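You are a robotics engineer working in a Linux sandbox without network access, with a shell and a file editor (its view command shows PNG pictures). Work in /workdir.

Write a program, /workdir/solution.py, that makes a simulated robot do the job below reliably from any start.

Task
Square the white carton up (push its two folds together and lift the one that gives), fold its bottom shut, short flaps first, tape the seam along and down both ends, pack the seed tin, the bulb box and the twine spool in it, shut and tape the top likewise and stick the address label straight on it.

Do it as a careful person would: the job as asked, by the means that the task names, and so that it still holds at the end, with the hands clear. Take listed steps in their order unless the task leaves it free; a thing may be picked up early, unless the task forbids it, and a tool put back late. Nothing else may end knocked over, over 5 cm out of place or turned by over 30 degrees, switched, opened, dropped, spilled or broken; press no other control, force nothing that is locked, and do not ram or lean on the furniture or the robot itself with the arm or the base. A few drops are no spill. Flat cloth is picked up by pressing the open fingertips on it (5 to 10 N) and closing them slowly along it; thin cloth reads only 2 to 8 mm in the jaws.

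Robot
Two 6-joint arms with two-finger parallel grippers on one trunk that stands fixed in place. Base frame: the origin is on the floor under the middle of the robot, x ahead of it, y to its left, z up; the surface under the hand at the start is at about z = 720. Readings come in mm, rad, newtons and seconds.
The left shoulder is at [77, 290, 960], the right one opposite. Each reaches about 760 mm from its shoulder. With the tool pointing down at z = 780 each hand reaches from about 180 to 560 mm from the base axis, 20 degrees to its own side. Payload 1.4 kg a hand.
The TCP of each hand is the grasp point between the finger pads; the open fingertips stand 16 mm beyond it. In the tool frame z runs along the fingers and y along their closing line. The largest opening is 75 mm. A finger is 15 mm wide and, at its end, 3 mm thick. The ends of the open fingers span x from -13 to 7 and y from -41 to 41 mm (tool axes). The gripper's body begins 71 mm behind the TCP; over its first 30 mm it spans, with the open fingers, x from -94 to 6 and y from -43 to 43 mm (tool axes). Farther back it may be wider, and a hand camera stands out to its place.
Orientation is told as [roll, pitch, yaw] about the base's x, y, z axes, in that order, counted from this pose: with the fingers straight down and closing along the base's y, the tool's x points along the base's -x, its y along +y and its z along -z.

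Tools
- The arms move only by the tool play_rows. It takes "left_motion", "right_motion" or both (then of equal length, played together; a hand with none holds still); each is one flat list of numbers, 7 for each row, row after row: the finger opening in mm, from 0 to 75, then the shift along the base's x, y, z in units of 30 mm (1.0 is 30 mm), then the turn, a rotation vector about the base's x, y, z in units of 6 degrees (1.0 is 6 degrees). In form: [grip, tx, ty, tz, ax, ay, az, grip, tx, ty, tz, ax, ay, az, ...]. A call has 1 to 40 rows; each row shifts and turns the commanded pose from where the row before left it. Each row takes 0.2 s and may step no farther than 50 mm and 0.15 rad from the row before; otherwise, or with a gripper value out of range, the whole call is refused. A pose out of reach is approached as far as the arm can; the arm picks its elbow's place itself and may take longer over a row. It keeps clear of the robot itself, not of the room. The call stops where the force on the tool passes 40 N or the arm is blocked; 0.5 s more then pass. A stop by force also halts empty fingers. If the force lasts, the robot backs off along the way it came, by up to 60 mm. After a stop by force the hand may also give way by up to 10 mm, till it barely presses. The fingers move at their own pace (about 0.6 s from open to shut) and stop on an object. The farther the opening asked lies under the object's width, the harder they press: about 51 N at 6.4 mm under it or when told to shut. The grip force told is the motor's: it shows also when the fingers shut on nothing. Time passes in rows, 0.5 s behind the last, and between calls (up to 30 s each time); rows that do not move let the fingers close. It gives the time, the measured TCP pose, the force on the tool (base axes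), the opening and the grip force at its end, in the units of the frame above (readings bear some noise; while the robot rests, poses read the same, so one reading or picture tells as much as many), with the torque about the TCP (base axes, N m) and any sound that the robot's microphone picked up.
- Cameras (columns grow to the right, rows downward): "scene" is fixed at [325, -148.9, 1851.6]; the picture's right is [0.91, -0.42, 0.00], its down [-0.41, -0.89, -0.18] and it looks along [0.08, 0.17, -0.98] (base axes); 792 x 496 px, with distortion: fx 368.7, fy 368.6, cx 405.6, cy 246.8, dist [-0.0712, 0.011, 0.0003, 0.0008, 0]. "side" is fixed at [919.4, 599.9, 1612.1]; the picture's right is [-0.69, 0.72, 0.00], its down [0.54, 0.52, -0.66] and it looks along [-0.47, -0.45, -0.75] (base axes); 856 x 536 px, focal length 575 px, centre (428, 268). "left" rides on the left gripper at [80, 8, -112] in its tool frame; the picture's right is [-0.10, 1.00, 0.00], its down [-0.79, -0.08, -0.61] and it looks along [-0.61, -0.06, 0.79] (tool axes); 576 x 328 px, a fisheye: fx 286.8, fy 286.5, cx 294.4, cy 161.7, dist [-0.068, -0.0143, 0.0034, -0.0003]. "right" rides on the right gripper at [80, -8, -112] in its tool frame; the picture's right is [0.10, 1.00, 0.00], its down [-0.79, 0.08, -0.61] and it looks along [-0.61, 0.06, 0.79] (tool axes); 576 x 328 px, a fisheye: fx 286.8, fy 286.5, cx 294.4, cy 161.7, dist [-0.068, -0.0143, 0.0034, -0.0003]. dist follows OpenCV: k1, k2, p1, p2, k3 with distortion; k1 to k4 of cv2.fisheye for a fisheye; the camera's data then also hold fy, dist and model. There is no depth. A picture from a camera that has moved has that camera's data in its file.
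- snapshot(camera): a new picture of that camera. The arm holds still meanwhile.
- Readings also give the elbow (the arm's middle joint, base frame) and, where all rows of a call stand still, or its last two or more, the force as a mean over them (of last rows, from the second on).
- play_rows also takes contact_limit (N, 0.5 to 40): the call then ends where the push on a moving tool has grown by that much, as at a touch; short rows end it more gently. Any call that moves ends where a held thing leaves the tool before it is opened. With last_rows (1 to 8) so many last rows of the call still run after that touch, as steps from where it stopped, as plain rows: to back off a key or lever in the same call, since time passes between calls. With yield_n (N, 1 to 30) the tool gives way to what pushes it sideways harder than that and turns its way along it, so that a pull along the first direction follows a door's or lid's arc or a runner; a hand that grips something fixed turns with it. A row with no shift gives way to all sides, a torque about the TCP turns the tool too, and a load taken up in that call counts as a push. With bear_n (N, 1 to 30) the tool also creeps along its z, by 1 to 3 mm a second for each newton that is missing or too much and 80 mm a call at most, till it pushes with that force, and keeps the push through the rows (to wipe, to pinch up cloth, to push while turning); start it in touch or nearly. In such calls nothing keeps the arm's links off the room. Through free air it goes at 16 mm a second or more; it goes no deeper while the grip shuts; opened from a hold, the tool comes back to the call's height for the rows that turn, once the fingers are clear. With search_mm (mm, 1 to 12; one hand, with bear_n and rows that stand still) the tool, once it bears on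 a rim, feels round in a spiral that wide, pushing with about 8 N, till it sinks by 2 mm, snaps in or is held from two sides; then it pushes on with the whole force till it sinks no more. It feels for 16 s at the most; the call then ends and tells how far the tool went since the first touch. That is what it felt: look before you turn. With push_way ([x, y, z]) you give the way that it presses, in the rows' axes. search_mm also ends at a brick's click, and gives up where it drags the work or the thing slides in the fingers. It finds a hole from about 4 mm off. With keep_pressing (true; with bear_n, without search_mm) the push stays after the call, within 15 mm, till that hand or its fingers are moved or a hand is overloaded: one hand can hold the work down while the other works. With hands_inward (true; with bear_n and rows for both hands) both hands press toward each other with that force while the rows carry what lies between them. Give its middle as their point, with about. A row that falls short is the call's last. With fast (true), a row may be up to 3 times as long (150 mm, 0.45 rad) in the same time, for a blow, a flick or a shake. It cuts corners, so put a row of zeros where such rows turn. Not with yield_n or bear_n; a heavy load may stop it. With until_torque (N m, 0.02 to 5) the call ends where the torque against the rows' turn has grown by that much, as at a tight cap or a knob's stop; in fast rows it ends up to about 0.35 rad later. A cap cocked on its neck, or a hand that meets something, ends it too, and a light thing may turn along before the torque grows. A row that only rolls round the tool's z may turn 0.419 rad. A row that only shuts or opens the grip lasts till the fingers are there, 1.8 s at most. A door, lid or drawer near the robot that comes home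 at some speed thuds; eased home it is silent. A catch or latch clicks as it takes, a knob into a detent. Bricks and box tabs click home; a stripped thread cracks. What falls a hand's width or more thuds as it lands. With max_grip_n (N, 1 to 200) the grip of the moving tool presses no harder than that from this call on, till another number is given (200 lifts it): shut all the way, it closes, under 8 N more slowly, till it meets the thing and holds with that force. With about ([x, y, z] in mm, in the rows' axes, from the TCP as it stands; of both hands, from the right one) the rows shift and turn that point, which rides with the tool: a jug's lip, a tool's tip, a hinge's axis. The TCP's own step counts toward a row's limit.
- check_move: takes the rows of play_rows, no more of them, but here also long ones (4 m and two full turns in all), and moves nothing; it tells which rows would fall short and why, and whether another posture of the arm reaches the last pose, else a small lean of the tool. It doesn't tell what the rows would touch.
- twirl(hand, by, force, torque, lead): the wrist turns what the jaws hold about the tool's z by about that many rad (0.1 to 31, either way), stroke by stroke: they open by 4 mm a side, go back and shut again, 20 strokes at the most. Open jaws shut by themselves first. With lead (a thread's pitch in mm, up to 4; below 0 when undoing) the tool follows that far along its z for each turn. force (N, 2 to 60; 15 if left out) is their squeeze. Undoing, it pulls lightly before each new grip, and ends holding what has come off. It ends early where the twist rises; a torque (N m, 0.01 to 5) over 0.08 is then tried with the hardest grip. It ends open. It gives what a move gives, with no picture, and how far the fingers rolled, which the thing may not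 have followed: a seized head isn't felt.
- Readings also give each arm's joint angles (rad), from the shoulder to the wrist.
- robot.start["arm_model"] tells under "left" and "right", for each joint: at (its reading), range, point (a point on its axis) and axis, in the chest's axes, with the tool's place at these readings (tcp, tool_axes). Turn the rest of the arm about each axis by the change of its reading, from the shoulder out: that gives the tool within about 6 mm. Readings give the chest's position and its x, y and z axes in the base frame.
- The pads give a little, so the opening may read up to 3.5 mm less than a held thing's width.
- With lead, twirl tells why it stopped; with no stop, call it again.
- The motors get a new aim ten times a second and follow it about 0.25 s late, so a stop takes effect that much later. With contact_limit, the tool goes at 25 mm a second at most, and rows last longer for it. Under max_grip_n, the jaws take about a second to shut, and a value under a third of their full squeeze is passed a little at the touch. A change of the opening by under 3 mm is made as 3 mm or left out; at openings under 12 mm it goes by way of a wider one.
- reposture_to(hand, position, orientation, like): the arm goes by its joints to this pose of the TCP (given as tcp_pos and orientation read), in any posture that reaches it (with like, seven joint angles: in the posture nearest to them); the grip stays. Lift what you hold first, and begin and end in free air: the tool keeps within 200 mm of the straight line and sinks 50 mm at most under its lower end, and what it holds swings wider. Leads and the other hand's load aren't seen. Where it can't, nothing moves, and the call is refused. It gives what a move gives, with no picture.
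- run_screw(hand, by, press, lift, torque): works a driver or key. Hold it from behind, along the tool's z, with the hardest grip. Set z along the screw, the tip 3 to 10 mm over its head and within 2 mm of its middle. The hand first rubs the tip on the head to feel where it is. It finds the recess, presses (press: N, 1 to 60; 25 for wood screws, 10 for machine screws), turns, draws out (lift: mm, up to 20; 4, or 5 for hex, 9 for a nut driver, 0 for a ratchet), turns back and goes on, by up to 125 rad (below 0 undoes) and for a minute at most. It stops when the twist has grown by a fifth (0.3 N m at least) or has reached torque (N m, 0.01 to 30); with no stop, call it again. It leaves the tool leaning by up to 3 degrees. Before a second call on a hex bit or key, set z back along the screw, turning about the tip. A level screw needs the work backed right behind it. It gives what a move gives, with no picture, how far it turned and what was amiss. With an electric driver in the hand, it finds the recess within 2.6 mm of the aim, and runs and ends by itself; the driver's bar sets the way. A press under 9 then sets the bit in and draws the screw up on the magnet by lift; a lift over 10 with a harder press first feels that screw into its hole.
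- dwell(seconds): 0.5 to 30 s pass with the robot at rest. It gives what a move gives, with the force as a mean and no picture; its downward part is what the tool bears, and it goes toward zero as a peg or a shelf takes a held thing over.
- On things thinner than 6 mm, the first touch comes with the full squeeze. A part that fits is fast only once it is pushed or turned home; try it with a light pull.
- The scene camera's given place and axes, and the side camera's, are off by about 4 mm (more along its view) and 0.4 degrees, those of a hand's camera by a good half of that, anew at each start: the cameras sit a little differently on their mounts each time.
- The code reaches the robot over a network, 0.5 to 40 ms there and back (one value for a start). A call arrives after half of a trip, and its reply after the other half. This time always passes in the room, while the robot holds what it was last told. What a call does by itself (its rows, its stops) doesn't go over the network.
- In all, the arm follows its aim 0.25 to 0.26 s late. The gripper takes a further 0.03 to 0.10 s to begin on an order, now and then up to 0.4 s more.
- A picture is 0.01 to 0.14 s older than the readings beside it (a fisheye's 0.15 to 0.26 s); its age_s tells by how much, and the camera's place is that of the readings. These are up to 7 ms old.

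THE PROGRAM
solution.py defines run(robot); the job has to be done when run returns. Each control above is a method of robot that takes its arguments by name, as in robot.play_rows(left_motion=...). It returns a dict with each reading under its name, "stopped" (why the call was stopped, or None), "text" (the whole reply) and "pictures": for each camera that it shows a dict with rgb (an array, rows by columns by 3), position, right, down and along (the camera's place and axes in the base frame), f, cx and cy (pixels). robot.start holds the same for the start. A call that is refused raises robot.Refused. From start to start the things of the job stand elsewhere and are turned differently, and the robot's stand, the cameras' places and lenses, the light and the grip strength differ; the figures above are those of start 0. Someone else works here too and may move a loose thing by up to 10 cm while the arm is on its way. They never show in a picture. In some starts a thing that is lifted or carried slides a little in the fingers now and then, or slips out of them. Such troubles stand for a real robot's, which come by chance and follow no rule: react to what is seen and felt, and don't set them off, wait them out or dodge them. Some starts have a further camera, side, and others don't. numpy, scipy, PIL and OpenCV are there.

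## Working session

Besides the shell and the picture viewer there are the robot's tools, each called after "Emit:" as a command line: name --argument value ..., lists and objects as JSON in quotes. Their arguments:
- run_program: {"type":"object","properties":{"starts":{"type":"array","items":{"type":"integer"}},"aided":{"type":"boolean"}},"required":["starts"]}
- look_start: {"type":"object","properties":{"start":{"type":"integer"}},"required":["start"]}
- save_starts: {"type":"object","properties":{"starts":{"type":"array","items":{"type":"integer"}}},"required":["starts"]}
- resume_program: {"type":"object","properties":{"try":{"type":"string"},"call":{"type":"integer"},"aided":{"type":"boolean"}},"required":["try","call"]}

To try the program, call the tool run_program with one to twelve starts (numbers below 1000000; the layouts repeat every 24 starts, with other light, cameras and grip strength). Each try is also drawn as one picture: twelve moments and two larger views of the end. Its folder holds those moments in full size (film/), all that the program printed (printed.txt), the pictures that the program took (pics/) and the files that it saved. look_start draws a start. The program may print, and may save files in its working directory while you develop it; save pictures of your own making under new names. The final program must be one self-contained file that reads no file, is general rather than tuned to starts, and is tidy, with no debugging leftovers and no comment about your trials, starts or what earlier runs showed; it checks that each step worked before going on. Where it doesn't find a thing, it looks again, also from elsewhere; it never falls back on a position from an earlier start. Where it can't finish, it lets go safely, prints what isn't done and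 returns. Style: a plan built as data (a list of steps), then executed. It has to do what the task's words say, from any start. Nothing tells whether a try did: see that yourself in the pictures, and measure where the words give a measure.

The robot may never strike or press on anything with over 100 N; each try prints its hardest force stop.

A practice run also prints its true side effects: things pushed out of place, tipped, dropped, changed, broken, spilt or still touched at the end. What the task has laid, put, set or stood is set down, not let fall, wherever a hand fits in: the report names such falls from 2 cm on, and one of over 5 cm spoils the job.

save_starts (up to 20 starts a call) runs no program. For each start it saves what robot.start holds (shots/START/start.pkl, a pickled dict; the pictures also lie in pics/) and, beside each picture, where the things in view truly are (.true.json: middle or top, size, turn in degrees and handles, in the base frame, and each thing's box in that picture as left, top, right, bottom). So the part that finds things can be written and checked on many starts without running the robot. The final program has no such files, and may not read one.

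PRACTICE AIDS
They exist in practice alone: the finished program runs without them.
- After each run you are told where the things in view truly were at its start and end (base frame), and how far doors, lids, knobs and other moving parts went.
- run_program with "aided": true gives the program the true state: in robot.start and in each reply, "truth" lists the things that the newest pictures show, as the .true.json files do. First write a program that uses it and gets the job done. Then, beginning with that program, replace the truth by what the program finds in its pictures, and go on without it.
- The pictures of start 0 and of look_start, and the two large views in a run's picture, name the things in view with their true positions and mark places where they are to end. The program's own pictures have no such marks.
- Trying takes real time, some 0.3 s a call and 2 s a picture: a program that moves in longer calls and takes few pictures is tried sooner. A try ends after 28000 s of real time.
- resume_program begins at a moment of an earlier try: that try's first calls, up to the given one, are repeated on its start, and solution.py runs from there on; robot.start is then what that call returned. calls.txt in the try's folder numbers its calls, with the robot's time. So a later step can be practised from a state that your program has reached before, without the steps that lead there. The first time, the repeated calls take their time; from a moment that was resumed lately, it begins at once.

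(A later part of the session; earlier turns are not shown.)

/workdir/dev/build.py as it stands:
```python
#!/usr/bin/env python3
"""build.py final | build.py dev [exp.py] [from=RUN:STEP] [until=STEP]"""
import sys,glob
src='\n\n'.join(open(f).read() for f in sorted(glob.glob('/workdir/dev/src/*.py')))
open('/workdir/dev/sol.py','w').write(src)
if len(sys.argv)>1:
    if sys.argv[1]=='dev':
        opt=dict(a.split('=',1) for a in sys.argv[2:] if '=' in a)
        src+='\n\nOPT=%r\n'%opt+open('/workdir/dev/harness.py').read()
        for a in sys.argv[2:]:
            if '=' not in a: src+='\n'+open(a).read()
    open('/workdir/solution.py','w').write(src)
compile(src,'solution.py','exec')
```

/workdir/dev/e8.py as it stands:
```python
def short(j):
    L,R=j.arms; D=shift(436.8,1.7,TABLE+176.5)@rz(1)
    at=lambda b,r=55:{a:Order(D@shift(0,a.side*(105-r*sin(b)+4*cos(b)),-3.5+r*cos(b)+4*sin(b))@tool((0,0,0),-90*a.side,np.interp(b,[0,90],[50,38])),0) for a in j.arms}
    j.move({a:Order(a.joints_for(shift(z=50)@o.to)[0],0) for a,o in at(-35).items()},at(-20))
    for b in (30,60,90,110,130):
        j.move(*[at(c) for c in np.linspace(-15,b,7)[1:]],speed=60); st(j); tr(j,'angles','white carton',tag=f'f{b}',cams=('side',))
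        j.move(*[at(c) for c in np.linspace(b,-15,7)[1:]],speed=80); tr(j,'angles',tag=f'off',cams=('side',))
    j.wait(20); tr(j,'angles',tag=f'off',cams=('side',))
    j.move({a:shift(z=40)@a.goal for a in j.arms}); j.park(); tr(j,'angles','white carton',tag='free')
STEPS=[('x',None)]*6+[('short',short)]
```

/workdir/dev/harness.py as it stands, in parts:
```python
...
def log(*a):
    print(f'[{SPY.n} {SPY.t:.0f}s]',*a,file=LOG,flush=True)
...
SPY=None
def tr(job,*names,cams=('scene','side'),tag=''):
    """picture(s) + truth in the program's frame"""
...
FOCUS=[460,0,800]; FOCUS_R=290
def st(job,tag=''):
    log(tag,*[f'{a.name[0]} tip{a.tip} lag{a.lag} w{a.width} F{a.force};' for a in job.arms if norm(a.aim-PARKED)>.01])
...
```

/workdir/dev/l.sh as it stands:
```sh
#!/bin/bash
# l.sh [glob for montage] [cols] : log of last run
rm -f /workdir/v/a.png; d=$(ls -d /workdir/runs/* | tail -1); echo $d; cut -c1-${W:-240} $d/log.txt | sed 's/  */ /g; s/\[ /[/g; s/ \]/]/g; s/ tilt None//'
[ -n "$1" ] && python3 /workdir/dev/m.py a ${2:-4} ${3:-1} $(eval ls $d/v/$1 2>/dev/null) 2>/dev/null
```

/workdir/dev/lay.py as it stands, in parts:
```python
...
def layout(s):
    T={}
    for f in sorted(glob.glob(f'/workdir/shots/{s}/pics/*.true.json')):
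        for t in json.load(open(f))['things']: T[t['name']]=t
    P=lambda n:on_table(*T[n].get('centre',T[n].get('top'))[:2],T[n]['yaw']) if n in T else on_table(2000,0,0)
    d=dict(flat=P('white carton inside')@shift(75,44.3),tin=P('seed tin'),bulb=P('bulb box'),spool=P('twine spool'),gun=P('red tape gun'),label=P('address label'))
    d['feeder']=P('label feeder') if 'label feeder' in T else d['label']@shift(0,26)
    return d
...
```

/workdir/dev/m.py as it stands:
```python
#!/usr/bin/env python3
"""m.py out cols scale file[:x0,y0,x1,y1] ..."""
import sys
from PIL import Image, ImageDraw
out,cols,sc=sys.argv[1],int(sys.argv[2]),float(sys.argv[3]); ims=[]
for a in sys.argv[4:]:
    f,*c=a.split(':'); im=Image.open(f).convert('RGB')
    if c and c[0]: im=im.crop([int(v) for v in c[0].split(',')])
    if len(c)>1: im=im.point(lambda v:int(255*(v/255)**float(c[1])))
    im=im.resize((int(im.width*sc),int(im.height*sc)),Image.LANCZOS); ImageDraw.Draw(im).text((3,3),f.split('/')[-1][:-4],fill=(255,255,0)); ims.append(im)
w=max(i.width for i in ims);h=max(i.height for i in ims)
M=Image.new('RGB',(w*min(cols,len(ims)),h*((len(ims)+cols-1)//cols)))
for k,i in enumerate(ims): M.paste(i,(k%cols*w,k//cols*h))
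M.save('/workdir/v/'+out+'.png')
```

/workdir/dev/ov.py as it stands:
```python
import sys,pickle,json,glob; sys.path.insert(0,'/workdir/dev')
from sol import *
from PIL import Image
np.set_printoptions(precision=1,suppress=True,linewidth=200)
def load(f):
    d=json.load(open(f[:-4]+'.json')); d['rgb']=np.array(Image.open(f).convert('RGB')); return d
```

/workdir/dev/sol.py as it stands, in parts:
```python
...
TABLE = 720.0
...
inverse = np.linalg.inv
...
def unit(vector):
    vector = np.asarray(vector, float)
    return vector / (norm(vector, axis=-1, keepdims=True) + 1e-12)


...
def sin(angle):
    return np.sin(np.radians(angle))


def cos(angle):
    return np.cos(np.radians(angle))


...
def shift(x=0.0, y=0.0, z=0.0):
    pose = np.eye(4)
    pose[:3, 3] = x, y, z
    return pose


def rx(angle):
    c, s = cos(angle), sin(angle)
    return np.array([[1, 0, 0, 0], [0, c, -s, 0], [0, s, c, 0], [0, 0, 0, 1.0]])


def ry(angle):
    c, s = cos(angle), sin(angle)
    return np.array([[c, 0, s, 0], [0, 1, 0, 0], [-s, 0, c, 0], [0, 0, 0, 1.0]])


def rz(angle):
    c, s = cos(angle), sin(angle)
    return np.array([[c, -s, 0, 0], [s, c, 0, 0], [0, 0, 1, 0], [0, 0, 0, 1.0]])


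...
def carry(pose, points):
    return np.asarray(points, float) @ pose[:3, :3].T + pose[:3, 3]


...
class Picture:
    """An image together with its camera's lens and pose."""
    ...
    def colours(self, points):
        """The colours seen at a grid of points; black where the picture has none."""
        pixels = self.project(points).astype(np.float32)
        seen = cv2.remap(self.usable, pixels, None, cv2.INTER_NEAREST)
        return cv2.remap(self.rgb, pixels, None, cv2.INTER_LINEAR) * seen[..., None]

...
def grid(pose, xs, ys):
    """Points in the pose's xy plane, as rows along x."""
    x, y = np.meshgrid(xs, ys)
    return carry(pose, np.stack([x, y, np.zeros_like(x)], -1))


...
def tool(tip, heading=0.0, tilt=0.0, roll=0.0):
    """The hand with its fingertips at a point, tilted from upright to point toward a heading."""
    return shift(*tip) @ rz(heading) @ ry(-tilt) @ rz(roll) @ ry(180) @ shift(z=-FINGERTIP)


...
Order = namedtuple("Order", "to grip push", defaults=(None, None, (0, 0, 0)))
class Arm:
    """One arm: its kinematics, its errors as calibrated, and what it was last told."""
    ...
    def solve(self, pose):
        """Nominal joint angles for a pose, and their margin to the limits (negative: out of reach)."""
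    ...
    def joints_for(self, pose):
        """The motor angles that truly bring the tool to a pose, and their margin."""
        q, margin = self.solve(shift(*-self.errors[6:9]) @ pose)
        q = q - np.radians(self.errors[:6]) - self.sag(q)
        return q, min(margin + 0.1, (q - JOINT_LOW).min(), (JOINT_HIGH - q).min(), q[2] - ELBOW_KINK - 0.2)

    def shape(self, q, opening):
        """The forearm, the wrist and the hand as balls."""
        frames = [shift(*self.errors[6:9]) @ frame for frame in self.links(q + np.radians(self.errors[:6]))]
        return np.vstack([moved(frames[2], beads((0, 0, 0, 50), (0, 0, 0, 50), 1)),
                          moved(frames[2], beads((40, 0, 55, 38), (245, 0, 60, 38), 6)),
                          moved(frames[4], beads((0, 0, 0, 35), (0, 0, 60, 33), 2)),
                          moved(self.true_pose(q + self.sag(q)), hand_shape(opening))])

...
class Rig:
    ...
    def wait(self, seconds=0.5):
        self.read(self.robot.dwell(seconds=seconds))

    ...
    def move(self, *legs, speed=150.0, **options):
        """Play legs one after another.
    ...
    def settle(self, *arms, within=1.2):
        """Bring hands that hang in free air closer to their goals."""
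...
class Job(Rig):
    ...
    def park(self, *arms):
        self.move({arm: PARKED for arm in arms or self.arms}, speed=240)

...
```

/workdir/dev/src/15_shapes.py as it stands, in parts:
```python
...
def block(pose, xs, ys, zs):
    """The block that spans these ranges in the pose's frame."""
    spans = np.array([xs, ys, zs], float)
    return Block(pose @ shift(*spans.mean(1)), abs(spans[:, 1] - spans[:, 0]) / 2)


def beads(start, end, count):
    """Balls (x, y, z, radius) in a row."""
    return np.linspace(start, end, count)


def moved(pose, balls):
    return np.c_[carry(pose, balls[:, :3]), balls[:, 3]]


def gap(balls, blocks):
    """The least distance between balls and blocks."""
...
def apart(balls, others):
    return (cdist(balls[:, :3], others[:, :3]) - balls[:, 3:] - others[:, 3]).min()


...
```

View /workdir/start0/pics/000_side.png

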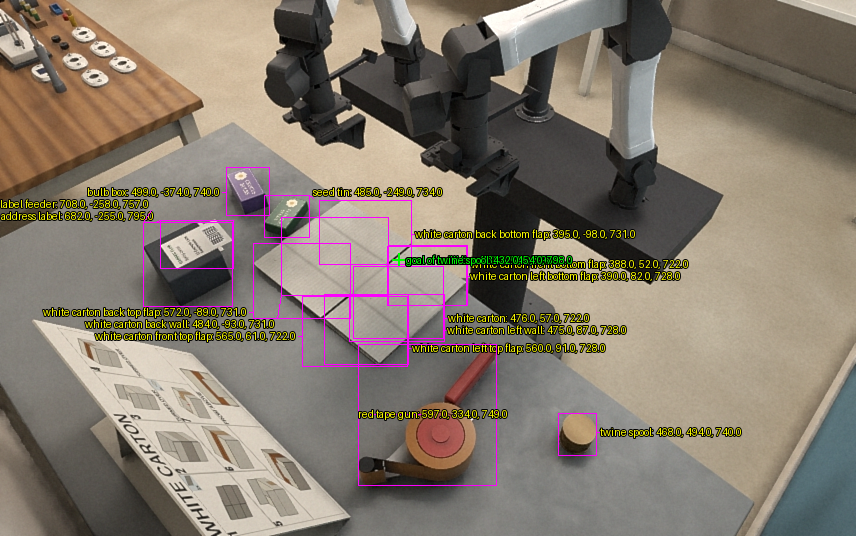

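```bash
cd /workdir; ls v | head -80; ls runs | head -70; python3 dev/lay.py
```

```text
a.png
b.png
003_start0
004_start0
005_start0
005_start14
005_start9
006_start0
006_start13
006_start7
007_start9
008_start9
009_start9
010_start9
011_start9
012_start9
013_start9
014_start9
015_start9
016_start9
017_start9
018_start9
019_start9
020_start9
021_start9
022_start9
023_start9
024_start9
025_start9
026_start9
027_start9
028_start9
029_start9
030_start9
031_start9
032_start9
033_start9
034_start9
035_start9
036_start9
037_start9
038_start9
039_start0
039_start17
039_start2
040_start0
041_start0
042_start0
043_start0
044_start9
045_start9
046_start9
```

View /workdir/v/a.png

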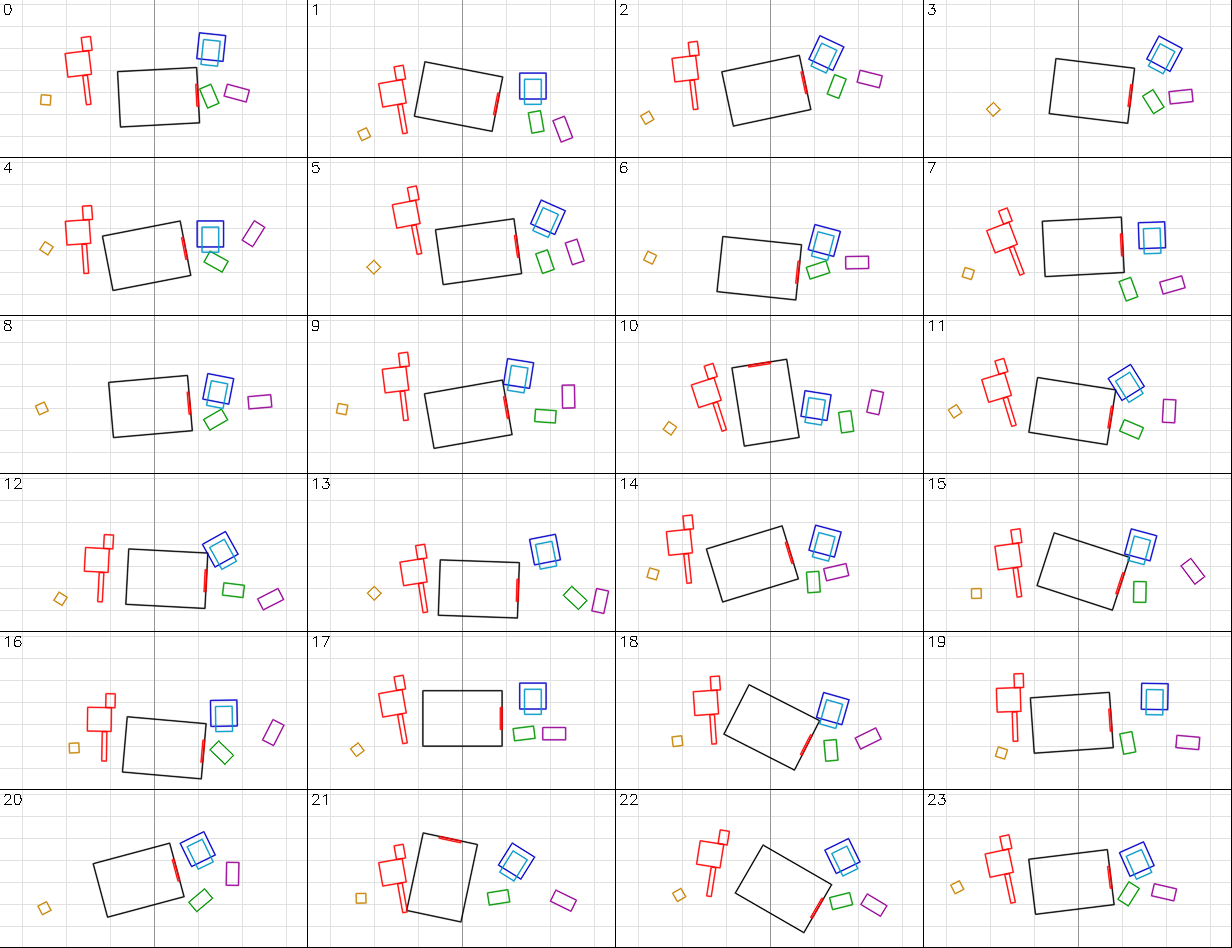

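```bash
cd /workdir; cat > dev/e9.py <<'EOF'
def gunpose(j,tag='gun',cams=('scene','side')):
    T=tr(j,'red tape gun',tag=tag,cams=cams); t=T['red tape gun']
    return SPY.W@shift(*t['centre'])@rz(t['yaw'])
def gunlook(j):
    global FOCUS,FOCUS_R
    L,R=j.arms; G=gunpose(j); FOCUS=G[:3,3]; FOCUS_R=200
    nose=carry(G,[115,-35,0])
    for heading,tilt,roll,dist in ((0,35,0,190),(60,45,0,200),(-60,45,0,200),(0,55,180,170)):
        pose=tool((0,0,0),heading,tilt,roll)
        eye=nose-pose[:3,:3]@unit([-0.25,0,0.95])*(dist+40)
        P=shift(*(eye-(pose@L.mount)[:3,3]))@pose; q,m=L.joints_for(P); low=L.shape(q,75); low=(low[:,2]-low[:,3]).min(); log(m,low)
        if m>0 and low>795:
            j.move({L:Order(q,75)}); j.wait(); tr(j,cams=('left',),tag='g')
    j.park()
STEPS=[('x',None)]*7+[('gunlook',gunlook)]
EOF
python3 dev/build.py dev dev/e9.py from=046_start9:7
```

```text
(no output)
```

Emit:
resume_program --try "046_start9" --call 143 --aided true

```text
start 9: the program ran to its end; ended at 245 s after 2 calls; force stops 0; side effects: none; picture: runs/047_start9/film.png
truly, at the start (base frame, mm): white carton middle [463.0, 48.0, 722.0], turned -80.0 degrees; seed tin middle [467.0, -377.0, 734.0], turned -94.0 degrees; white carton inside top [419.0, 40.0, 798.0], turned -80.0 degrees; bulb box middle [556.0, -482.0, 740.0], turned -179.0 degrees; twine spool middle [499.0, 547.0, 740.0], turned 79.0 degrees; address label middle [635.0, -251.0, 795.0], turned -99.0 degrees; red tape gun middle [598.0, 292.0, 749.0], turned 7.0 degrees
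truly, at the end (base frame, mm): white carton middle [367.0, 2.0, 846.0], turned -89.0 degrees; seed tin middle [467.0, -377.0, 734.0], turned -94.0 degrees; white carton inside top [444.0, 3.0, 891.0], turned -89.0 degrees; bulb box middle [556.0, -482.0, 740.0], turned -179.0 degrees; twine spool middle [499.0, 547.0, 740.0], turned 79.0 degrees; address label middle [635.0, -251.0, 795.0], turned -99.0 degrees
truly, parts that move: white carton right bottom flap turns from 90 (shut) to 0 (open) degrees: 0.5 at the start, 0.5 to 111.1 on the way, 57.1 at the end; white carton left bottom flap turns from 90 (shut) to 0 (open) degrees: 0.8 at the start, 0.8 to 112.7 on the way, 57.9 at the end; white carton left wall turns from 90 (shut) to 0 (open) degrees: 88.5 at the start, 86.1 to 88.5 on the way, 87.4 at the end; white carton right wall turns from 90 (shut) to 0 (open) degrees: 88.5 at the start, 86.1 to 88.5 on the way, 87.4 at the end; white carton back bottom flap turns from 90 (shut) to 0 (open) degrees: 0.4 at the start, -1.5 to 0.4 on the way, -1.5 at the end; white carton front bottom flap turns from 90 (shut) to 0 (open) degrees: 0.2 at the start, -1.5 to 0.2 on the way, -1.5 at the end; white carton back wall turns from 90 (shut) to 0 (open) degrees: 91.5 at the start, 91.5 to 93.9 on the way, 92.6 at the end; white carton left top flap turns from 90 (shut) to 0 (open) degrees: 0 at the start, 0 to 0 on the way, 0 at the end
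EXC
```

```bash
cd /workdir; dev/l.sh '*' 3 1
```

```text
/workdir/runs/047_start9
[143 245s] == step 7 gunlook
[145 245s] #0 gun
[145 245s] EXC ['File "solution.py", line 737, in gunlook', 'L,R=j.arms; G=gunpose(j); FOCUS=G[:3,3]; FOCUS_R=200', 'File "solution.py", line 733, in gunpose', "T=tr(j,'red tape gun',tag=tag,cams=cams); t=T['red tape gun']", "KeyError: 'red
```

View /workdir/v/a.png

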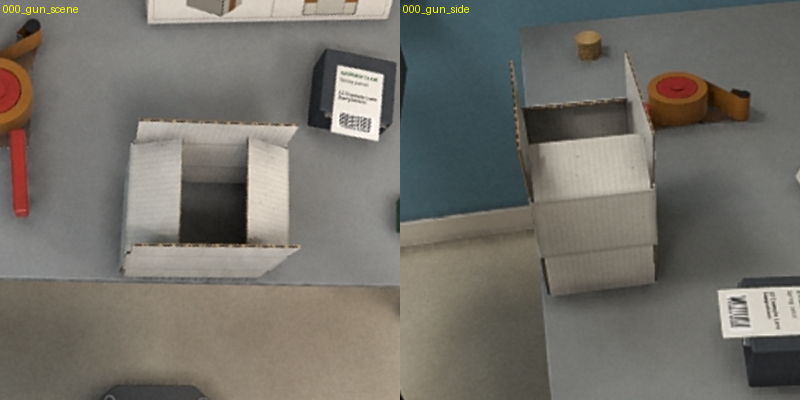

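```bash
cd /workdir; sed -i 's/G=gunpose(j);/G=SPY.W@shift(598,292,749)@rz(7);/' dev/e9.py
python3 dev/build.py dev dev/e9.py from=046_start9:7
```

```text
(no output)
```

Emit:
resume_program --try "046_start9" --call 143 --aided true

```text
start 9: the program ran to its end; ended at 256 s after 4 calls; force stops 0; side effects: none; picture: runs/048_start9/film.png
truly, at the start (base frame, mm): white carton middle [463.0, 48.0, 722.0], turned -80.0 degrees; seed tin middle [467.0, -377.0, 734.0], turned -94.0 degrees; white carton inside top [419.0, 40.0, 798.0], turned -80.0 degrees; bulb box middle [556.0, -482.0, 740.0], turned -179.0 degrees; twine spool middle [499.0, 547.0, 740.0], turned 79.0 degrees; address label middle [635.0, -251.0, 795.0], turned -99.0 degrees; red tape gun middle [598.0, 292.0, 749.0], turned 7.0 degrees
truly, at the end (base frame, mm): white carton middle [367.0, 2.0, 846.0], turned -89.0 degrees; seed tin middle [467.0, -377.0, 734.0], turned -94.0 degrees; white carton inside top [444.0, 3.0, 891.0], turned -89.0 degrees; bulb box middle [556.0, -482.0, 740.0], turned -179.0 degrees; twine spool middle [499.0, 547.0, 740.0], turned 79.0 degrees; address label middle [635.0, -251.0, 795.0], turned -99.0 degrees
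truly, parts that move: white carton left wall turns from 90 (shut) to 0 (open) degrees: 87.4 at the start, 87.4 to 87.4 on the way, 87.4 at the end; white carton left top flap turns from 90 (shut) to 0 (open) degrees: 0 at the start, 0 to 0 on the way, 0 at the end; white carton left bottom flap turns from 90 (shut) to 0 (open) degrees: 57.9 at the start, 57.9 to 57.9 on the way, 57.9 at the end; white carton back wall turns from 90 (shut) to 0 (open) degrees: 92.6 at the start, 92.6 to 92.6 on the way, 92.6 at the end; white carton back bottom flap turns from 90 (shut) to 0 (open) degrees: -1.5 at the start, -1.5 to -1.5 on the way, -1.5 at the end; white carton back top flap turns from 90 (shut) to 0 (open) degrees: 1.7 at the start, 1.7 to 1.7 on the way, 1.7 at the end; white carton front bottom flap turns from 90 (shut) to 0 (open) degrees: -1.5 at the start, -1.5 to -1.5 on the way, -1.5 at the end; white carton right bottom flap turns from 90 (shut) to 0 (open) degrees: 57.1 at the start, 57.1 to 57.1 on the way, 57.1 at the end
```

```bash
cd /workdir; dev/l.sh '*' 2 1.3
```

```text
/workdir/runs/048_start9
[143 245s] == step 7 gunlook
[143 245s] 0.16296449790880302 836.3748225709758
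[146 251s] #0 g
[146 251s] -1.072556850735026 821.0576011766358
[146 251s] -0.5003717905112982 826.5971925153013
[146 251s] -1.0378639184910106 740.5751576439236
[147 256s] == end 8
```

View /workdir/v/a.png

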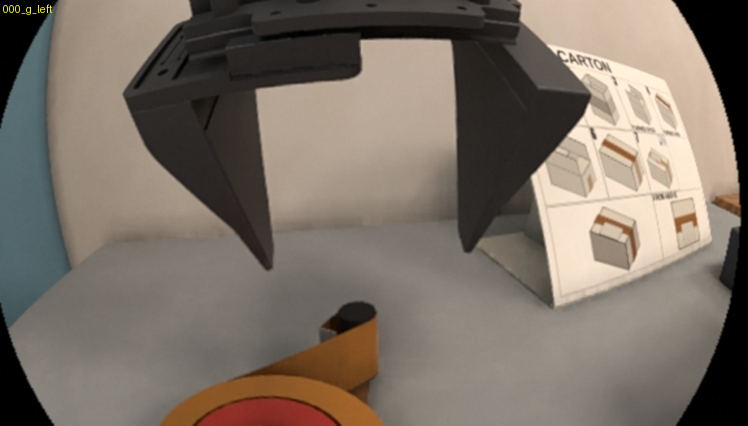

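```bash
cd /workdir; cat > dev/t2.py <<'EOF'
from ov import *
from lay import layout
ims=[]
for s,c in ((0,'side'),(9,'scene'),(5,'side'),(2,'side'),(12,'side'),(13,'side')):
    try: p=Picture(load(f'/workdir/shots/{s}/pics/000_{c}.png'))
    except Exception as e: continue
    G=layout(s)['gun']; im=p.colours(grid(G@shift(z=55),np.arange(-170,180,.6),np.arange(90,-90,-.6)))
    im=(255*(im/255.)**.7).astype(np.uint8); ims.append(im)
while len(ims)%2: ims.append(ims[0]*0)
Image.fromarray(np.vstack([np.hstack(ims[i:i+2]) for i in range(0,len(ims),2)])).save('/workdir/v/a.png')
EOF
cd dev; python3 t2.py
```

```text
(no output)
```

View /workdir/v/a.png

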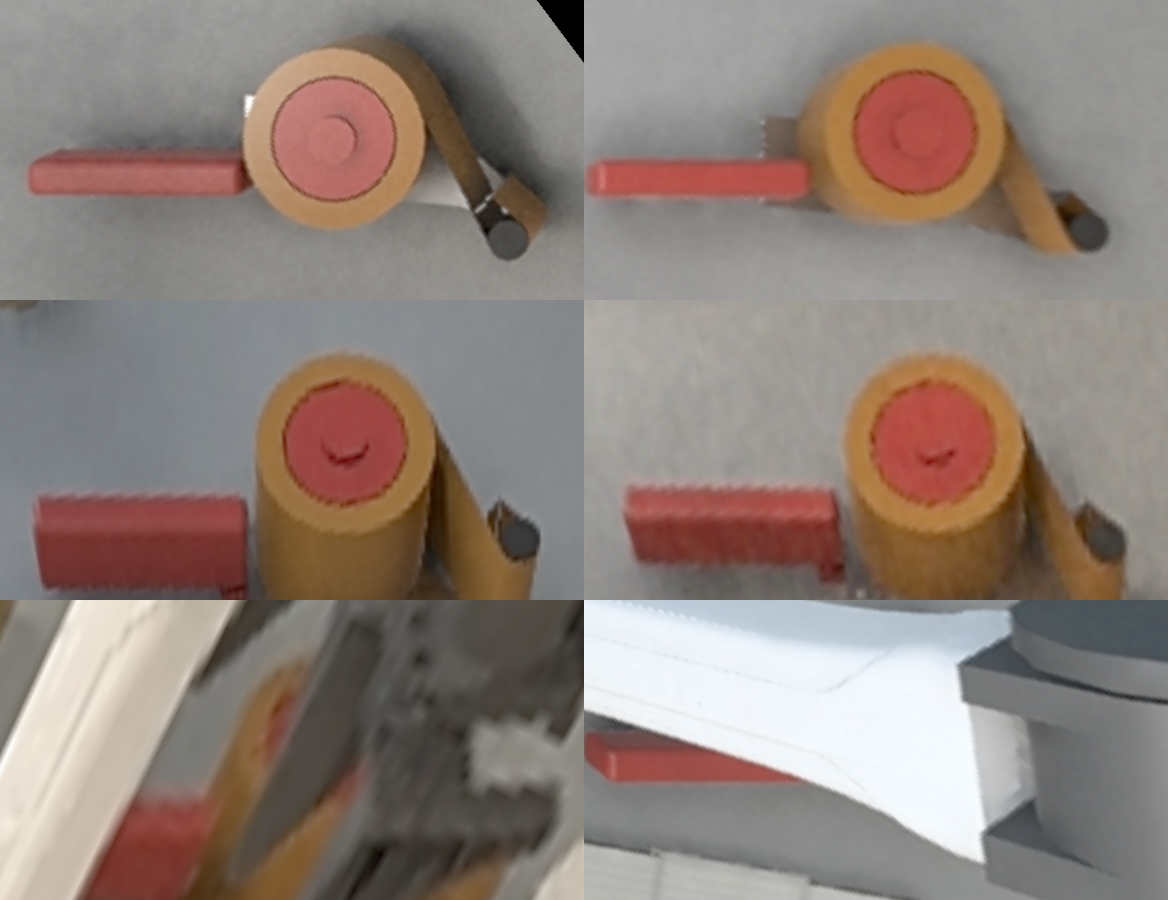

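```bash
cd /workdir
cat > dev/e10.py <<'EOF'
FOCUS=[440,0,860]; FOCUS_R=220
def longs(j):
    L,R=j.arms; D=shift(435.8,4.7,TABLE+176.5)@rz(1)
    at=lambda b,r=58,f=0:{a:Order(D@shift(-a.side*(75-r*sin(b)+4*cos(b)),a.side*3,r*cos(b)+4*sin(b))@tool((0,0,0),-90*a.side,52),0,f*np.array([a.side*cos(b),0,-sin(b)])) for a in j.arms}
    j.move({a:Order(a.joints_for(shift(0,a.side*60,50)@o.to)[0],0) for a,o in at(-35).items()},at(-20))
    now=-15
    for b,f in ((15,2),(35,3),(60,4),(90,5)):
        j.move(*[at(c,f=f) for c in np.linspace(now,b,4)[1:]],speed=40); now=b; st(j); tr(j,'angles','white carton',tag=f'f{b}')
    j.move(*[at(c) for c in np.linspace(b,-15,7)[1:]],speed=80); tr(j,'angles',tag=f'off')
    j.move({a:shift(0,a.side*60,50)@a.goal for a in j.arms}); j.park(); tr(j,'angles','white carton',tag='free')
STEPS=[('x',None)]*7+[('longs',longs)]
EOF
python3 dev/build.py dev dev/e10.py from=046_start9:7
```

```text
(no output)
```

Emit:
resume_program --try "046_start9" --call 143 --aided true

```text
start 9: the program ran to its end; ended at 270 s after 20 calls; force stops 0; side effects: none; picture: runs/049_start9/film.png
truly, at the start (base frame, mm): white carton middle [463.0, 48.0, 722.0], turned -80.0 degrees; seed tin middle [467.0, -377.0, 734.0], turned -94.0 degrees; white carton inside top [419.0, 40.0, 798.0], turned -80.0 degrees; bulb box middle [556.0, -482.0, 740.0], turned -179.0 degrees; twine spool middle [499.0, 547.0, 740.0], turned 79.0 degrees; address label middle [635.0, -251.0, 795.0], turned -99.0 degrees; red tape gun middle [598.0, 292.0, 749.0], turned 7.0 degrees
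truly, at the end (base frame, mm): white carton middle [369.0, 11.0, 846.0], turned -103.0 degrees; seed tin middle [467.0, -377.0, 734.0], turned -94.0 degrees; white carton inside top [444.0, -6.0, 891.0], turned -103.0 degrees; bulb box middle [556.0, -482.0, 740.0], turned -179.0 degrees; twine spool middle [499.0, 547.0, 740.0], turned 79.0 degrees; address label middle [635.0, -251.0, 795.0], turned -99.0 degrees
truly, parts that move: white carton back bottom flap turns from 90 (shut) to 0 (open) degrees: 0.1 at the start, 0.1 to 4.9 on the way, 1.3 at the end; white carton front bottom flap turns from 90 (shut) to 0 (open) degrees: -1.5 at the start, -1.5 to 4.9 on the way, 1.3 at the end; white carton back wall turns from 90 (shut) to 0 (open) degrees: 92.7 at the start, 90.1 to 92.7 on the way, 92.3 at the end; white carton right bottom flap turns from 90 (shut) to 0 (open) degrees: 57 at the start, 57 to 57.2 on the way, 57 at the end; white carton left bottom flap turns from 90 (shut) to 0 (open) degrees: 57.9 at the start, 57.9 to 57.9 on the way, 57.9 at the end; white carton right wall turns from 90 (shut) to 0 (open) degrees: 87.3 at the start, 87.3 to 89.9 on the way, 87.7 at the end; white carton left wall turns from 90 (shut) to 0 (open) degrees: 87.3 at the start, 87.3 to 89.9 on the way, 87.7 at the end; white carton back top flap turns from 90 (shut) to 0 (open) degrees: 1 at the start, 0.8 to 18.5 on the way, 4 at the end
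```

```bash
cd /workdir; dev/l.sh '*' 4 .8
```

```text
/workdir/runs/049_start9
[143 245s] == step 7 longs
[145 253s] l tip[359.6 9. 952.5] lag[12.3 -2.4 1.] w0.0 F[-10.3 3.2 -0.2]; r tip[515. -5.2 948.7] lag[-15.5 7.9 4.8] w0.0 F[12.2 -0.5 2.6];
[147 253s] #0 f15 bb=4.8 bt=0.8 bw=90.1 fb=4.8 lb=57.9 lw=89.9 rb=57.1 rw=89.9 | white carton [357.8 13.4 846.] yaw -101.0 tilt 90 [796.0, 897.0]
[148 254s] l tip[362.6 9.2 952.1] lag[28.2 -2.3 -5.8] w0.0 F[-14.9 4.4 6.8]; r tip[514.9 -9.9 948.8] lag[-34.1 12.4 -2.6] w0.0 F[14.7 -1.1 3.9];
[150 254s] #1 f35 bb=4.9 bt=1.1 bw=90.1 fb=4.9 ft=-1.1 lb=57.9 lw=89.9 rb=57.1 rw=89.9 | white carton [360.8 13.4 846.] yaw -103.0 tilt 90 [796.0, 897.0]
[151 256s] l tip[371. 5.7 951.] lag[38. 1.6 -22.] w0.0 F[-16.7 7.5 14.8]; r tip[525.1 -14.4 948.8] lag[-62.6 16.5 -20.] w0.0 F[16.5 -1.6 5.7];
[153 256s] #2 f60 bb=4.9 bt=6.4 bw=90.1 fb=4.9 ft=-7.9 lb=57.9 lw=89.9 rb=57.1 rw=89.9 | white carton [369.8 10.3 846.] yaw -104.0 tilt 90 [795.0, 897.0]
[154 259s] l tip[383.9 1.3 942.1] lag[34.9 6.1 -41.5] w0.0 F[-10.4 7.5 23.9]; r tip[542.8 -18.3 944.8] lag[-90.1 20.3 -44.4] w0.0 F[9.7 -5.2 11.9];
[156 259s] #3 f90 bb=4.9 bt=18.5 bw=90.1 fb=4.9 ft=-20 lb=57.9 lw=89.9 rb=57.2 rw=89.9 | white carton [384.8 7.3 843.] yaw -104.0 tilt 90 [792.0, 893.0]
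[159 263s] #4 off bb=1.5 bt=4 bw=92.1 fb=1.4 ft=-5.9 lb=57.9 lw=87.9 rb=57 rw=87.9
[163 270s] #5 free | white carton [362.8 12.4 846.] yaw -103.0 tilt 90 [796.0, 897.0]
[163 270s] == end 8
```

View /workdir/v/a.png

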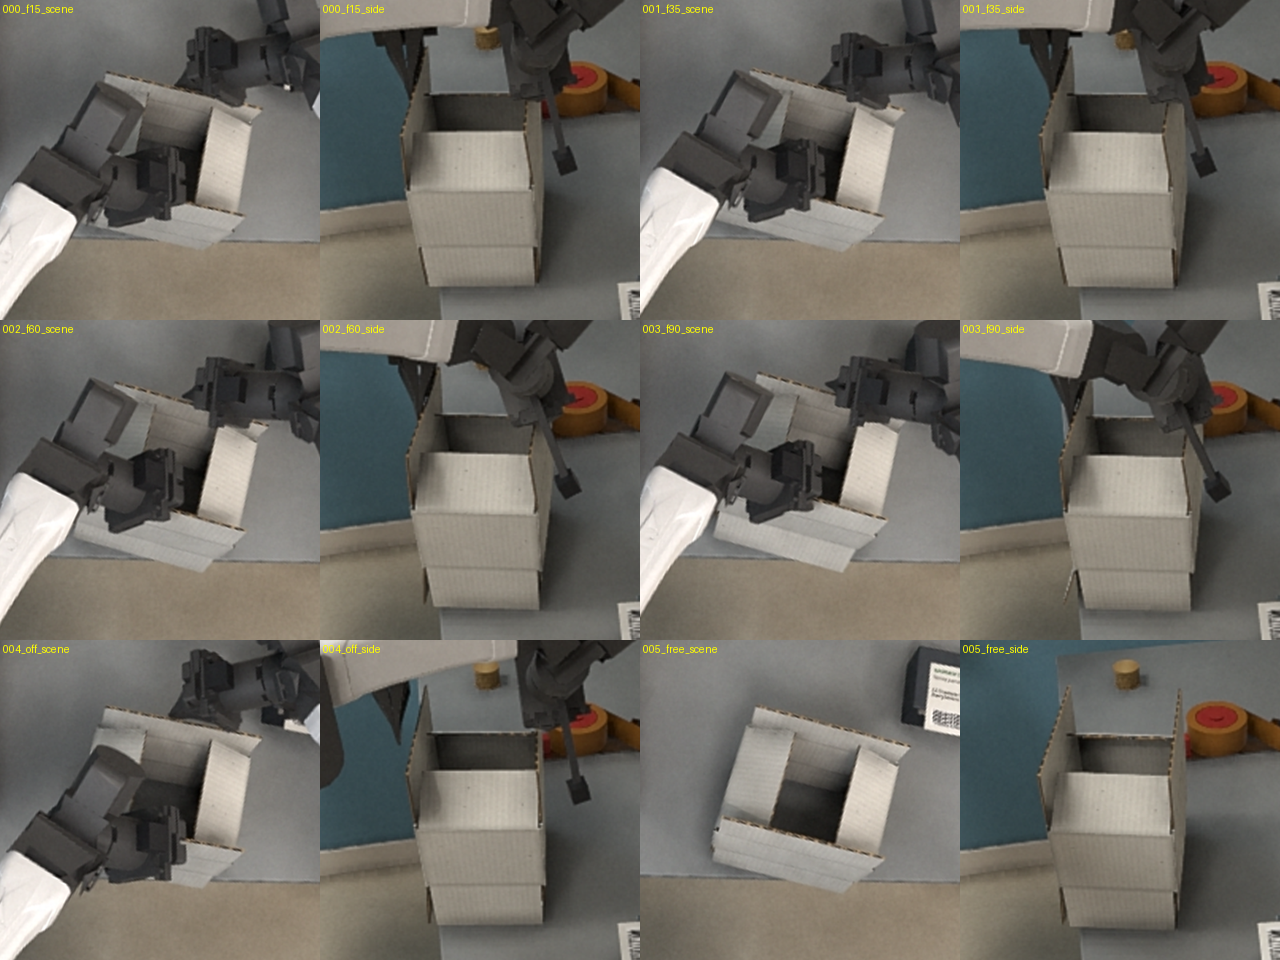

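```bash
cd /workdir
cat >> dev/src/15_shapes.py <<'EOF'


# The tape gun's frame: in the middle of its roller, x from the handle to the nose, y toward the roll,
# z along the roller (up, as the gun lies).
ROLLER, HANDLE, HUB = 12.0, 33.3, np.array([-105.0, 58.0, 0.0])
GUN_SHAPE = np.vstack(
    [beads((-280, HANDLE, 0, 17), (-170, HANDLE, 0, 17), 7), [(*HUB, 30)]]
    + [beads((0, 0, z, 12), (-60, 25, z, 12), 5) for z in (-17, 0, 17)]
    + [[(*HUB + [41 * cos(a), 41 * sin(a), z], 14) for a in range(0, 360, 30)] for z in (-15, 15)])
EOF
python3 dev/build.py; cat > dev/s2.py <<'EOF'
from ov import *
import itertools
L,R=Arm('left',1),Arm('right',-1)
def grasp(phi,u,flip): return shift(u-141,HANDLE,0)@rz(180*flip)@ry(-phi)@ry(180)
def gun(D,s,z,th): return D@shift(s,0,z)@ry(-th)@rz(180)@rx(90)
BODY=[block(np.eye(4),(-100,153),(-400,400),(800,955))]
def mg(a,P):
    q,m=a.solve(P); return q,m
def hold(D,s,b,t,r): return D@shift(s)@tool((0,0,0),b,t,r)
for (cx,cy),psi in itertools.product(((470,-40),(470,30),(500,0)),(30,45,60,75,90)):
    best=[]
    for flip,phi,u in ((1,-10,-40),(1,10,-60),(1,-25,-40),(1,25,-60),(0,15,-65),(0,40,-65),(0,-20,-65)):
      for th1 in (65,80,95):
        m=9; 
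        for top in (824,899):
            D=shift(cx,cy,top)@rz(psi)
            for s,z,th in ((-130,-45,th1),(-110,12,th1),(-40,12,th1),(119,0,30),(119,-45,30),(119,-45,55)):
                q,k=mg(L,gun(D,s,z,th)@grasp(phi,u,flip)); m=min(m,k,gap(L.shape(q,21),BODY)/100)
        best.append((round(float(m),2),flip,phi,u,th1))
    best.sort(reverse=True); m,flip,phi,u,th1=best[0]
    out=[]
    for th1 in (70,90):
        obs={}
        for top in (824,899):
            D=shift(cx,cy,top)@rz(psi); o=[]
            for s,z in ((-135,-45),(-110,12),(-60,12)):
                G=gun(D,s,z,th1); o+=[moved(G,GUN_SHAPE),L.shape(L.solve(G@grasp(phi,u,flip))[0],21)]
            obs[top]=np.vstack(o)
        res=[]
        for s,b,t,r in itertools.product((20,50,75),range(-45,46,15),range(-60,61,15),(0,180)):
            sc=9
            for top in (899,824):
                q,k=R.solve(hold(shift(cx,cy,top)@rz(psi),s,b,t,r))
                if k<0.03: sc=-9;break
                d=apart(R.shape(q,75),obs[top]); sc=min(sc,k,d/150)
            res.append((round(float(sc),2),s,b,t,r))
        out.append((th1,max(res)))
    print(cx,cy,psi,best[:2],[b for b in best if not b[1]][0],out)
EOF
cd dev; time python3 s2.py
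```

```text
470 -40 30 [(0.1, 1, 10, -60, 80), (0.1, 1, 10, -60, 65)] (-0.61, 0, -20, -65, 65) [(70, (0.15, 75, 45, 60, 0)), (90, (0.12, 75, 45, 60, 0))]
470 -40 45 [(0.61, 1, -10, -40, 80), (0.61, 1, -10, -40, 65)] (-0.7, 0, 15, -65, 65) [(70, (0.07, 75, 45, 60, 0)), (90, (-0.01, 50, 45, 45, 180))]
470 -40 60 [(0.59, 1, -25, -40, 95), (0.59, 1, -25, -40, 80)] (-0.61, 0, 15, -65, 65) [(70, (0.0, 50, 45, 60, 0)), (90, (-0.09, 20, 45, 60, 180))]
470 -40 75 [(0.61, 1, -25, -40, 65), (0.52, 1, -25, -40, 80)] (-0.51, 0, 15, -65, 65) [(70, (-0.12, 20, 30, 60, 0)), (90, (-0.28, 20, -45, 60, 0))]
470 -40 90 [(0.33, 1, -25, -40, 65), (-0.06, 1, -10, -40, 80)] (-0.39, 0, 15, -65, 65) [(70, (-0.19, 50, 15, 45, 180)), (90, (-0.26, 20, -45, 60, 0))]
470 30 30 [(0.0, 1, 10, -60, 65), (-0.01, 1, 10, -60, 80)] (-0.56, 0, -20, -65, 65) [(70, (0.16, 75, 45, 60, 0)), (90, (0.22, 75, 45, 60, 0))]
470 30 45 [(0.48, 1, -10, -40, 95), (0.48, 1, -10, -40, 80)] (-0.68, 0, -20, -65, 65) [(70, (0.08, 75, 45, 60, 0)), (90, (0.0, 50, 45, 60, 0))]
470 30 60 [(0.54, 1, -10, -40, 95), (0.54, 1, -10, -40, 80)] (-0.65, 0, 15, -65, 65) [(70, (-0.03, 50, 45, 60, 0)), (90, (-0.06, 20, 45, 60, 180))]
470 30 75 [(0.64, 1, -25, -40, 80), (0.64, 1, -25, -40, 65)] (-0.55, 0, 15, -65, 65) [(70, (-0.11, 50, 30, 60, 0)), (90, (-0.23, 20, 30, 60, 180))]
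470 30 90 [(0.4, 1, -25, -40, 80), (0.4, 1, -25, -40, 65)] (-0.44, 0, 15, -65, 65) [(70, (-0.21, 20, 15, 30, 180)), (90, (-0.22, 20, -45, 60, 0))]
500 0 30 [(-0.03, 1, 10, -60, 95), (-0.03, 1, 10, -60, 80)] (-0.57, 0, -20, -65, 65) [(70, (0.16, 75, 45, 60, 0)), (90, (0.16, 75, 45, 60, 0))]
500 0 45 [(0.54, 1, -10, -40, 95), (0.54, 1, -10, -40, 80)] (-0.68, 0, -20, -65, 65) [(70, (0.02, 75, 45, 60, 0)), (90, (-0.04, 20, 45, 60, 0))]
500 0 60 [(0.6, 1, -10, -40, 95), (0.6, 1, -10, -40, 80)] (-0.64, 0, 15, -65, 65) [(70, (-0.07, 20, 45, 60, 180)), (90, (-0.11, 20, 45, 60, 180))]
500 0 75 [(0.73, 1, -25, -40, 65), (0.72, 1, -25, -40, 80)] (-0.55, 0, 15, -65, 65) [(70, (-0.13, 20, 30, 60, 0)), (90, (-0.27, 75, -30, 60, 0))]
500 0 90 [(0.42, 1, -25, -40, 65), (0.13, 1, -25, -40, 80)] (-0.44, 0, 15, -65, 65) [(70, (-0.2, 20, 15, 45, 180)), (90, (-0.25, 75, -45, 60, 0))]
real	0m6.528s
user	0m6.526s
sys	0m0.088s
```

```bash
cd /workdir; cat > dev/e11.py <<'EOF'
FOCUS=[520,300,820]; FOCUS_R=260
def grasp(phi,u,flip,deep=0): return shift(u-141,HANDLE,-deep)@rz(180*flip)@ry(-phi)@ry(180)
def gunat(D,s,z,th): return D@shift(s,0,z)@ry(-th)@rz(180)@rx(90)
def take(j,G,g):
    L=j.left; P=G@g; log('margin',L.joints_for(P)[1])
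    j.move({L:Order(L.joints_for(shift(z=90)@P)[0],50)},{L:shift(z=40)@P}); j.settle(L); j.move({L:P},speed=60); j.settle(L); st(j,'at')
    j.move({L:Order(None,0),'rows':6},max_grip_n=200); st(j,'shut')
def put(j,G,g):
    L=j.left; P=G@g; log('margin',L.joints_for(P)[1])
    j.move({L:shift(z=70)@P},{L:shift(z=15)@P}); L.load=(0,np.zeros(3)); j.move({L:P,'speed':25},{L:Order(None,50),'rows':4},{L:shift(z=90)@P})
def regrasp(j):
    L,R=j.arms; G=SPY.W@shift(598,292,749)@rz(7)@shift(141,-50); g=grasp(15,-65,0); g2=grasp(-10,-42,1)
    take(j,G,g); j.move({L:shift(z=70)@G@g},speed=50); st(j,'lift'); tr(j,'red tape gun',tag='lift',cams=('scene','side','left'))
    j.move({L:shift(z=110)@G@g},speed=50); j.wait(); a=L.aim-L.joints; st(j,'up'); j.move({L:shift(z=70)@G@g},speed=50); j.wait(); st(j,'down'); log(np.degrees(a),np.degrees(L.aim-L.joints))
    L.load=(3.5,carry(inverse(g),[-115,40,0]))
    G2=shift(500,390,749)@rz(-75)@shift(191,-HANDLE); put(j,G2,g); tr(j,'red tape gun',tag='put'); log('want',carry(G2,[-141,50,0]))
    take(j,G2,g2); L.load=(3.5,carry(inverse(g2),[-115,40,0])); j.move({L:shift(z=100)@G2@g2},speed=50); st(j,'lift'); tr(j,'red tape gun',tag='lift2',cams=('scene','side','left'))
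    log('want',carry(L.pose@inverse(g2),[-141,50,0]))
STEPS=[('x',None)]*7+[('regrasp',regrasp)]
EOF
python3 dev/build.py dev dev/e11.py from=046_start9:7
```

```text
(no output)
```

Emit:
resume_program --try "046_start9" --call 143 --aided true

```text
start 9: the program ran to its end; ended at 314 s after 52 calls; force stops 0; side effects: gc gun is still touched; picture: runs/050_start9/film.png
truly, at the start (base frame, mm): white carton middle [463.0, 48.0, 722.0], turned -80.0 degrees; seed tin middle [467.0, -377.0, 734.0], turned -94.0 degrees; white carton inside top [419.0, 40.0, 798.0], turned -80.0 degrees; bulb box middle [556.0, -482.0, 740.0], turned -179.0 degrees; twine spool middle [499.0, 547.0, 740.0], turned 79.0 degrees; address label middle [635.0, -251.0, 795.0], turned -99.0 degrees; red tape gun middle [598.0, 292.0, 749.0], turned 7.0 degrees
truly, at the end (base frame, mm): white carton middle [367.0, 2.0, 846.0], turned -89.0 degrees; seed tin middle [467.0, -377.0, 734.0], turned -94.0 degrees; white carton inside top [444.0, 3.0, 891.0], turned -89.0 degrees; bulb box middle [556.0, -482.0, 740.0], turned -179.0 degrees; twine spool middle [499.0, 547.0, 740.0], turned 79.0 degrees; address label middle [635.0, -251.0, 795.0], turned -99.0 degrees; red tape gun middle [531.0, 347.0, 839.0], turned -75.0 degrees; white carton left wall middle [443.0, 107.0, 846.0], turned to 87.4 degrees (shut 90.0, open 0.0); white carton left top flap middle [443.0, 107.0, 762.0], turned to 0.0 degrees (shut 90.0, open 0.0); white carton left bottom flap middle [442.0, 74.0, 914.0], turned to 57.9 degrees (shut 90.0, open 0.0); white carton back wall middle [521.0, -3.0, 846.0], turned to 92.6 degrees (shut 90.0, open 0.0); white carton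 back top flap middle [520.0, -3.0, 758.0], turned to 1.7 degrees (shut 90.0, open 0.0); white carton back bottom flap middle [522.0, -3.0, 935.0], turned to -1.5 degrees (shut 90.0, open 0.0); white carton front top flap middle [368.0, 2.0, 758.0], turned to 1.2 degrees (shut 90.0, open 0.0); white carton front bottom flap middle [366.0, 2.0, 935.0], turned to -1.5 degrees (shut 90.0, open 0.0)
truly, parts that move: white carton left top flap turns from 90 (shut) to 0 (open) degrees: 0 at the start, 0 to 0 on the way, 0 at the end; white carton left wall turns from 90 (shut) to 0 (open) degrees: 87.4 at the start, 87.4 to 87.4 on the way, 87.4 at the end; white carton left bottom flap turns from 90 (shut) to 0 (open) degrees: 57.9 at the start, 57.9 to 57.9 on the way, 57.9 at the end; white carton back top flap turns from 90 (shut) to 0 (open) degrees: 1.7 at the start, 1.7 to 1.7 on the way, 1.7 at the end; white carton back wall turns from 90 (shut) to 0 (open) degrees: 92.6 at the start, 92.6 to 92.6 on the way, 92.6 at the end; white carton back bottom flap turns from 90 (shut) to 0 (open) degrees: -1.5 at the start, -1.5 to -1.5 on the way, -1.5 at the end; white carton front top flap turns from 90 (shut) to 0 (open) degrees: 1.2 at the start, 1.2 to 1.2 on the way, 1.2 at the end; white carton front bottom flap turns from 90 (shut) to 0 (open) degrees: -1.5 at the start, -1.5 to -1.5 on the way, -1.5 at the end
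```

```bash
cd /workdir; dev/l.sh '*' 4 .6
```

```text
/workdir/runs/050_start9
[143 245s] == step 7 regrasp
[143 245s] margin 0.8556447813636416
[161 267s] at l tip[535.5 269.5 734.6] lag[-1.7 -0.4 -1.] w50.2 F[5.4 -0.5 -1.6];
[162 269s] shut l tip[535.9 269.9 735.5] lag[-2.2 -0.7 -2.] w21.8 F[6.6 -0.9 0.];
[163 271s] lift l tip[513.2 271.3 780.1] lag[20.6 -2.1 23.4] w21.8 F[-0.5 0.5 -6.9];
[166 271s] #0 lift | red tape gun [567.1 293.1 787.] yaw 8.0 tilt 6 [742.0, 833.0] h[477.1 264.2 796.]
[168 274s] up l tip[512.4 271.3 819.] lag[21.4 -2.1 24.6] w21.8 F[-1.3 0.1 -7.2];
[170 277s] down l tip[516.2 271.1 789.2] lag[17.6 -1.9 14.4] w21.8 F[0.4 -0.3 -1.];
[170 277s] [0.2 -2.5 -1. -2.4 -0.2 -0.1] [0.2 -1.5 -0.4 -2.5 -0.2 -0.1]
[170 277s] margin 0.537608253021925
[174 285s] #1 put | red tape gun [526.2 348.2 749.] yaw -74.0 tilt 0 [720.0, 778.0] h[484.3 434.2 749.]
[174 285s] want [529.1 346. 749.]
[174 285s] margin 0.5467816896000941
[190 309s] at l tip[506.6 380.3 734.9] lag[-3.7 -0.6 -1.6] w49.8 F[5.2 0.7 -0.6];
[191 310s] shut l tip[505.3 381. 735.] lag[-2.5 -1.4 -1.8] w21.8 F[5.7 2.7 -0.6];
[192 314s] lift l tip[497. 377.4 822.7] lag[5.9 2.2 10.6] w21.8 F[-0.7 -1.1 -7.];
[195 314s] #2 lift2 | red tape gun [525.2 348.2 839.] yaw -75.0 tilt 1 [808.0, 870.0] h[484.3 433.2 839.]
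[195 314s] want [523.6 343.9 837.8]
[195 314s] == end 8
```

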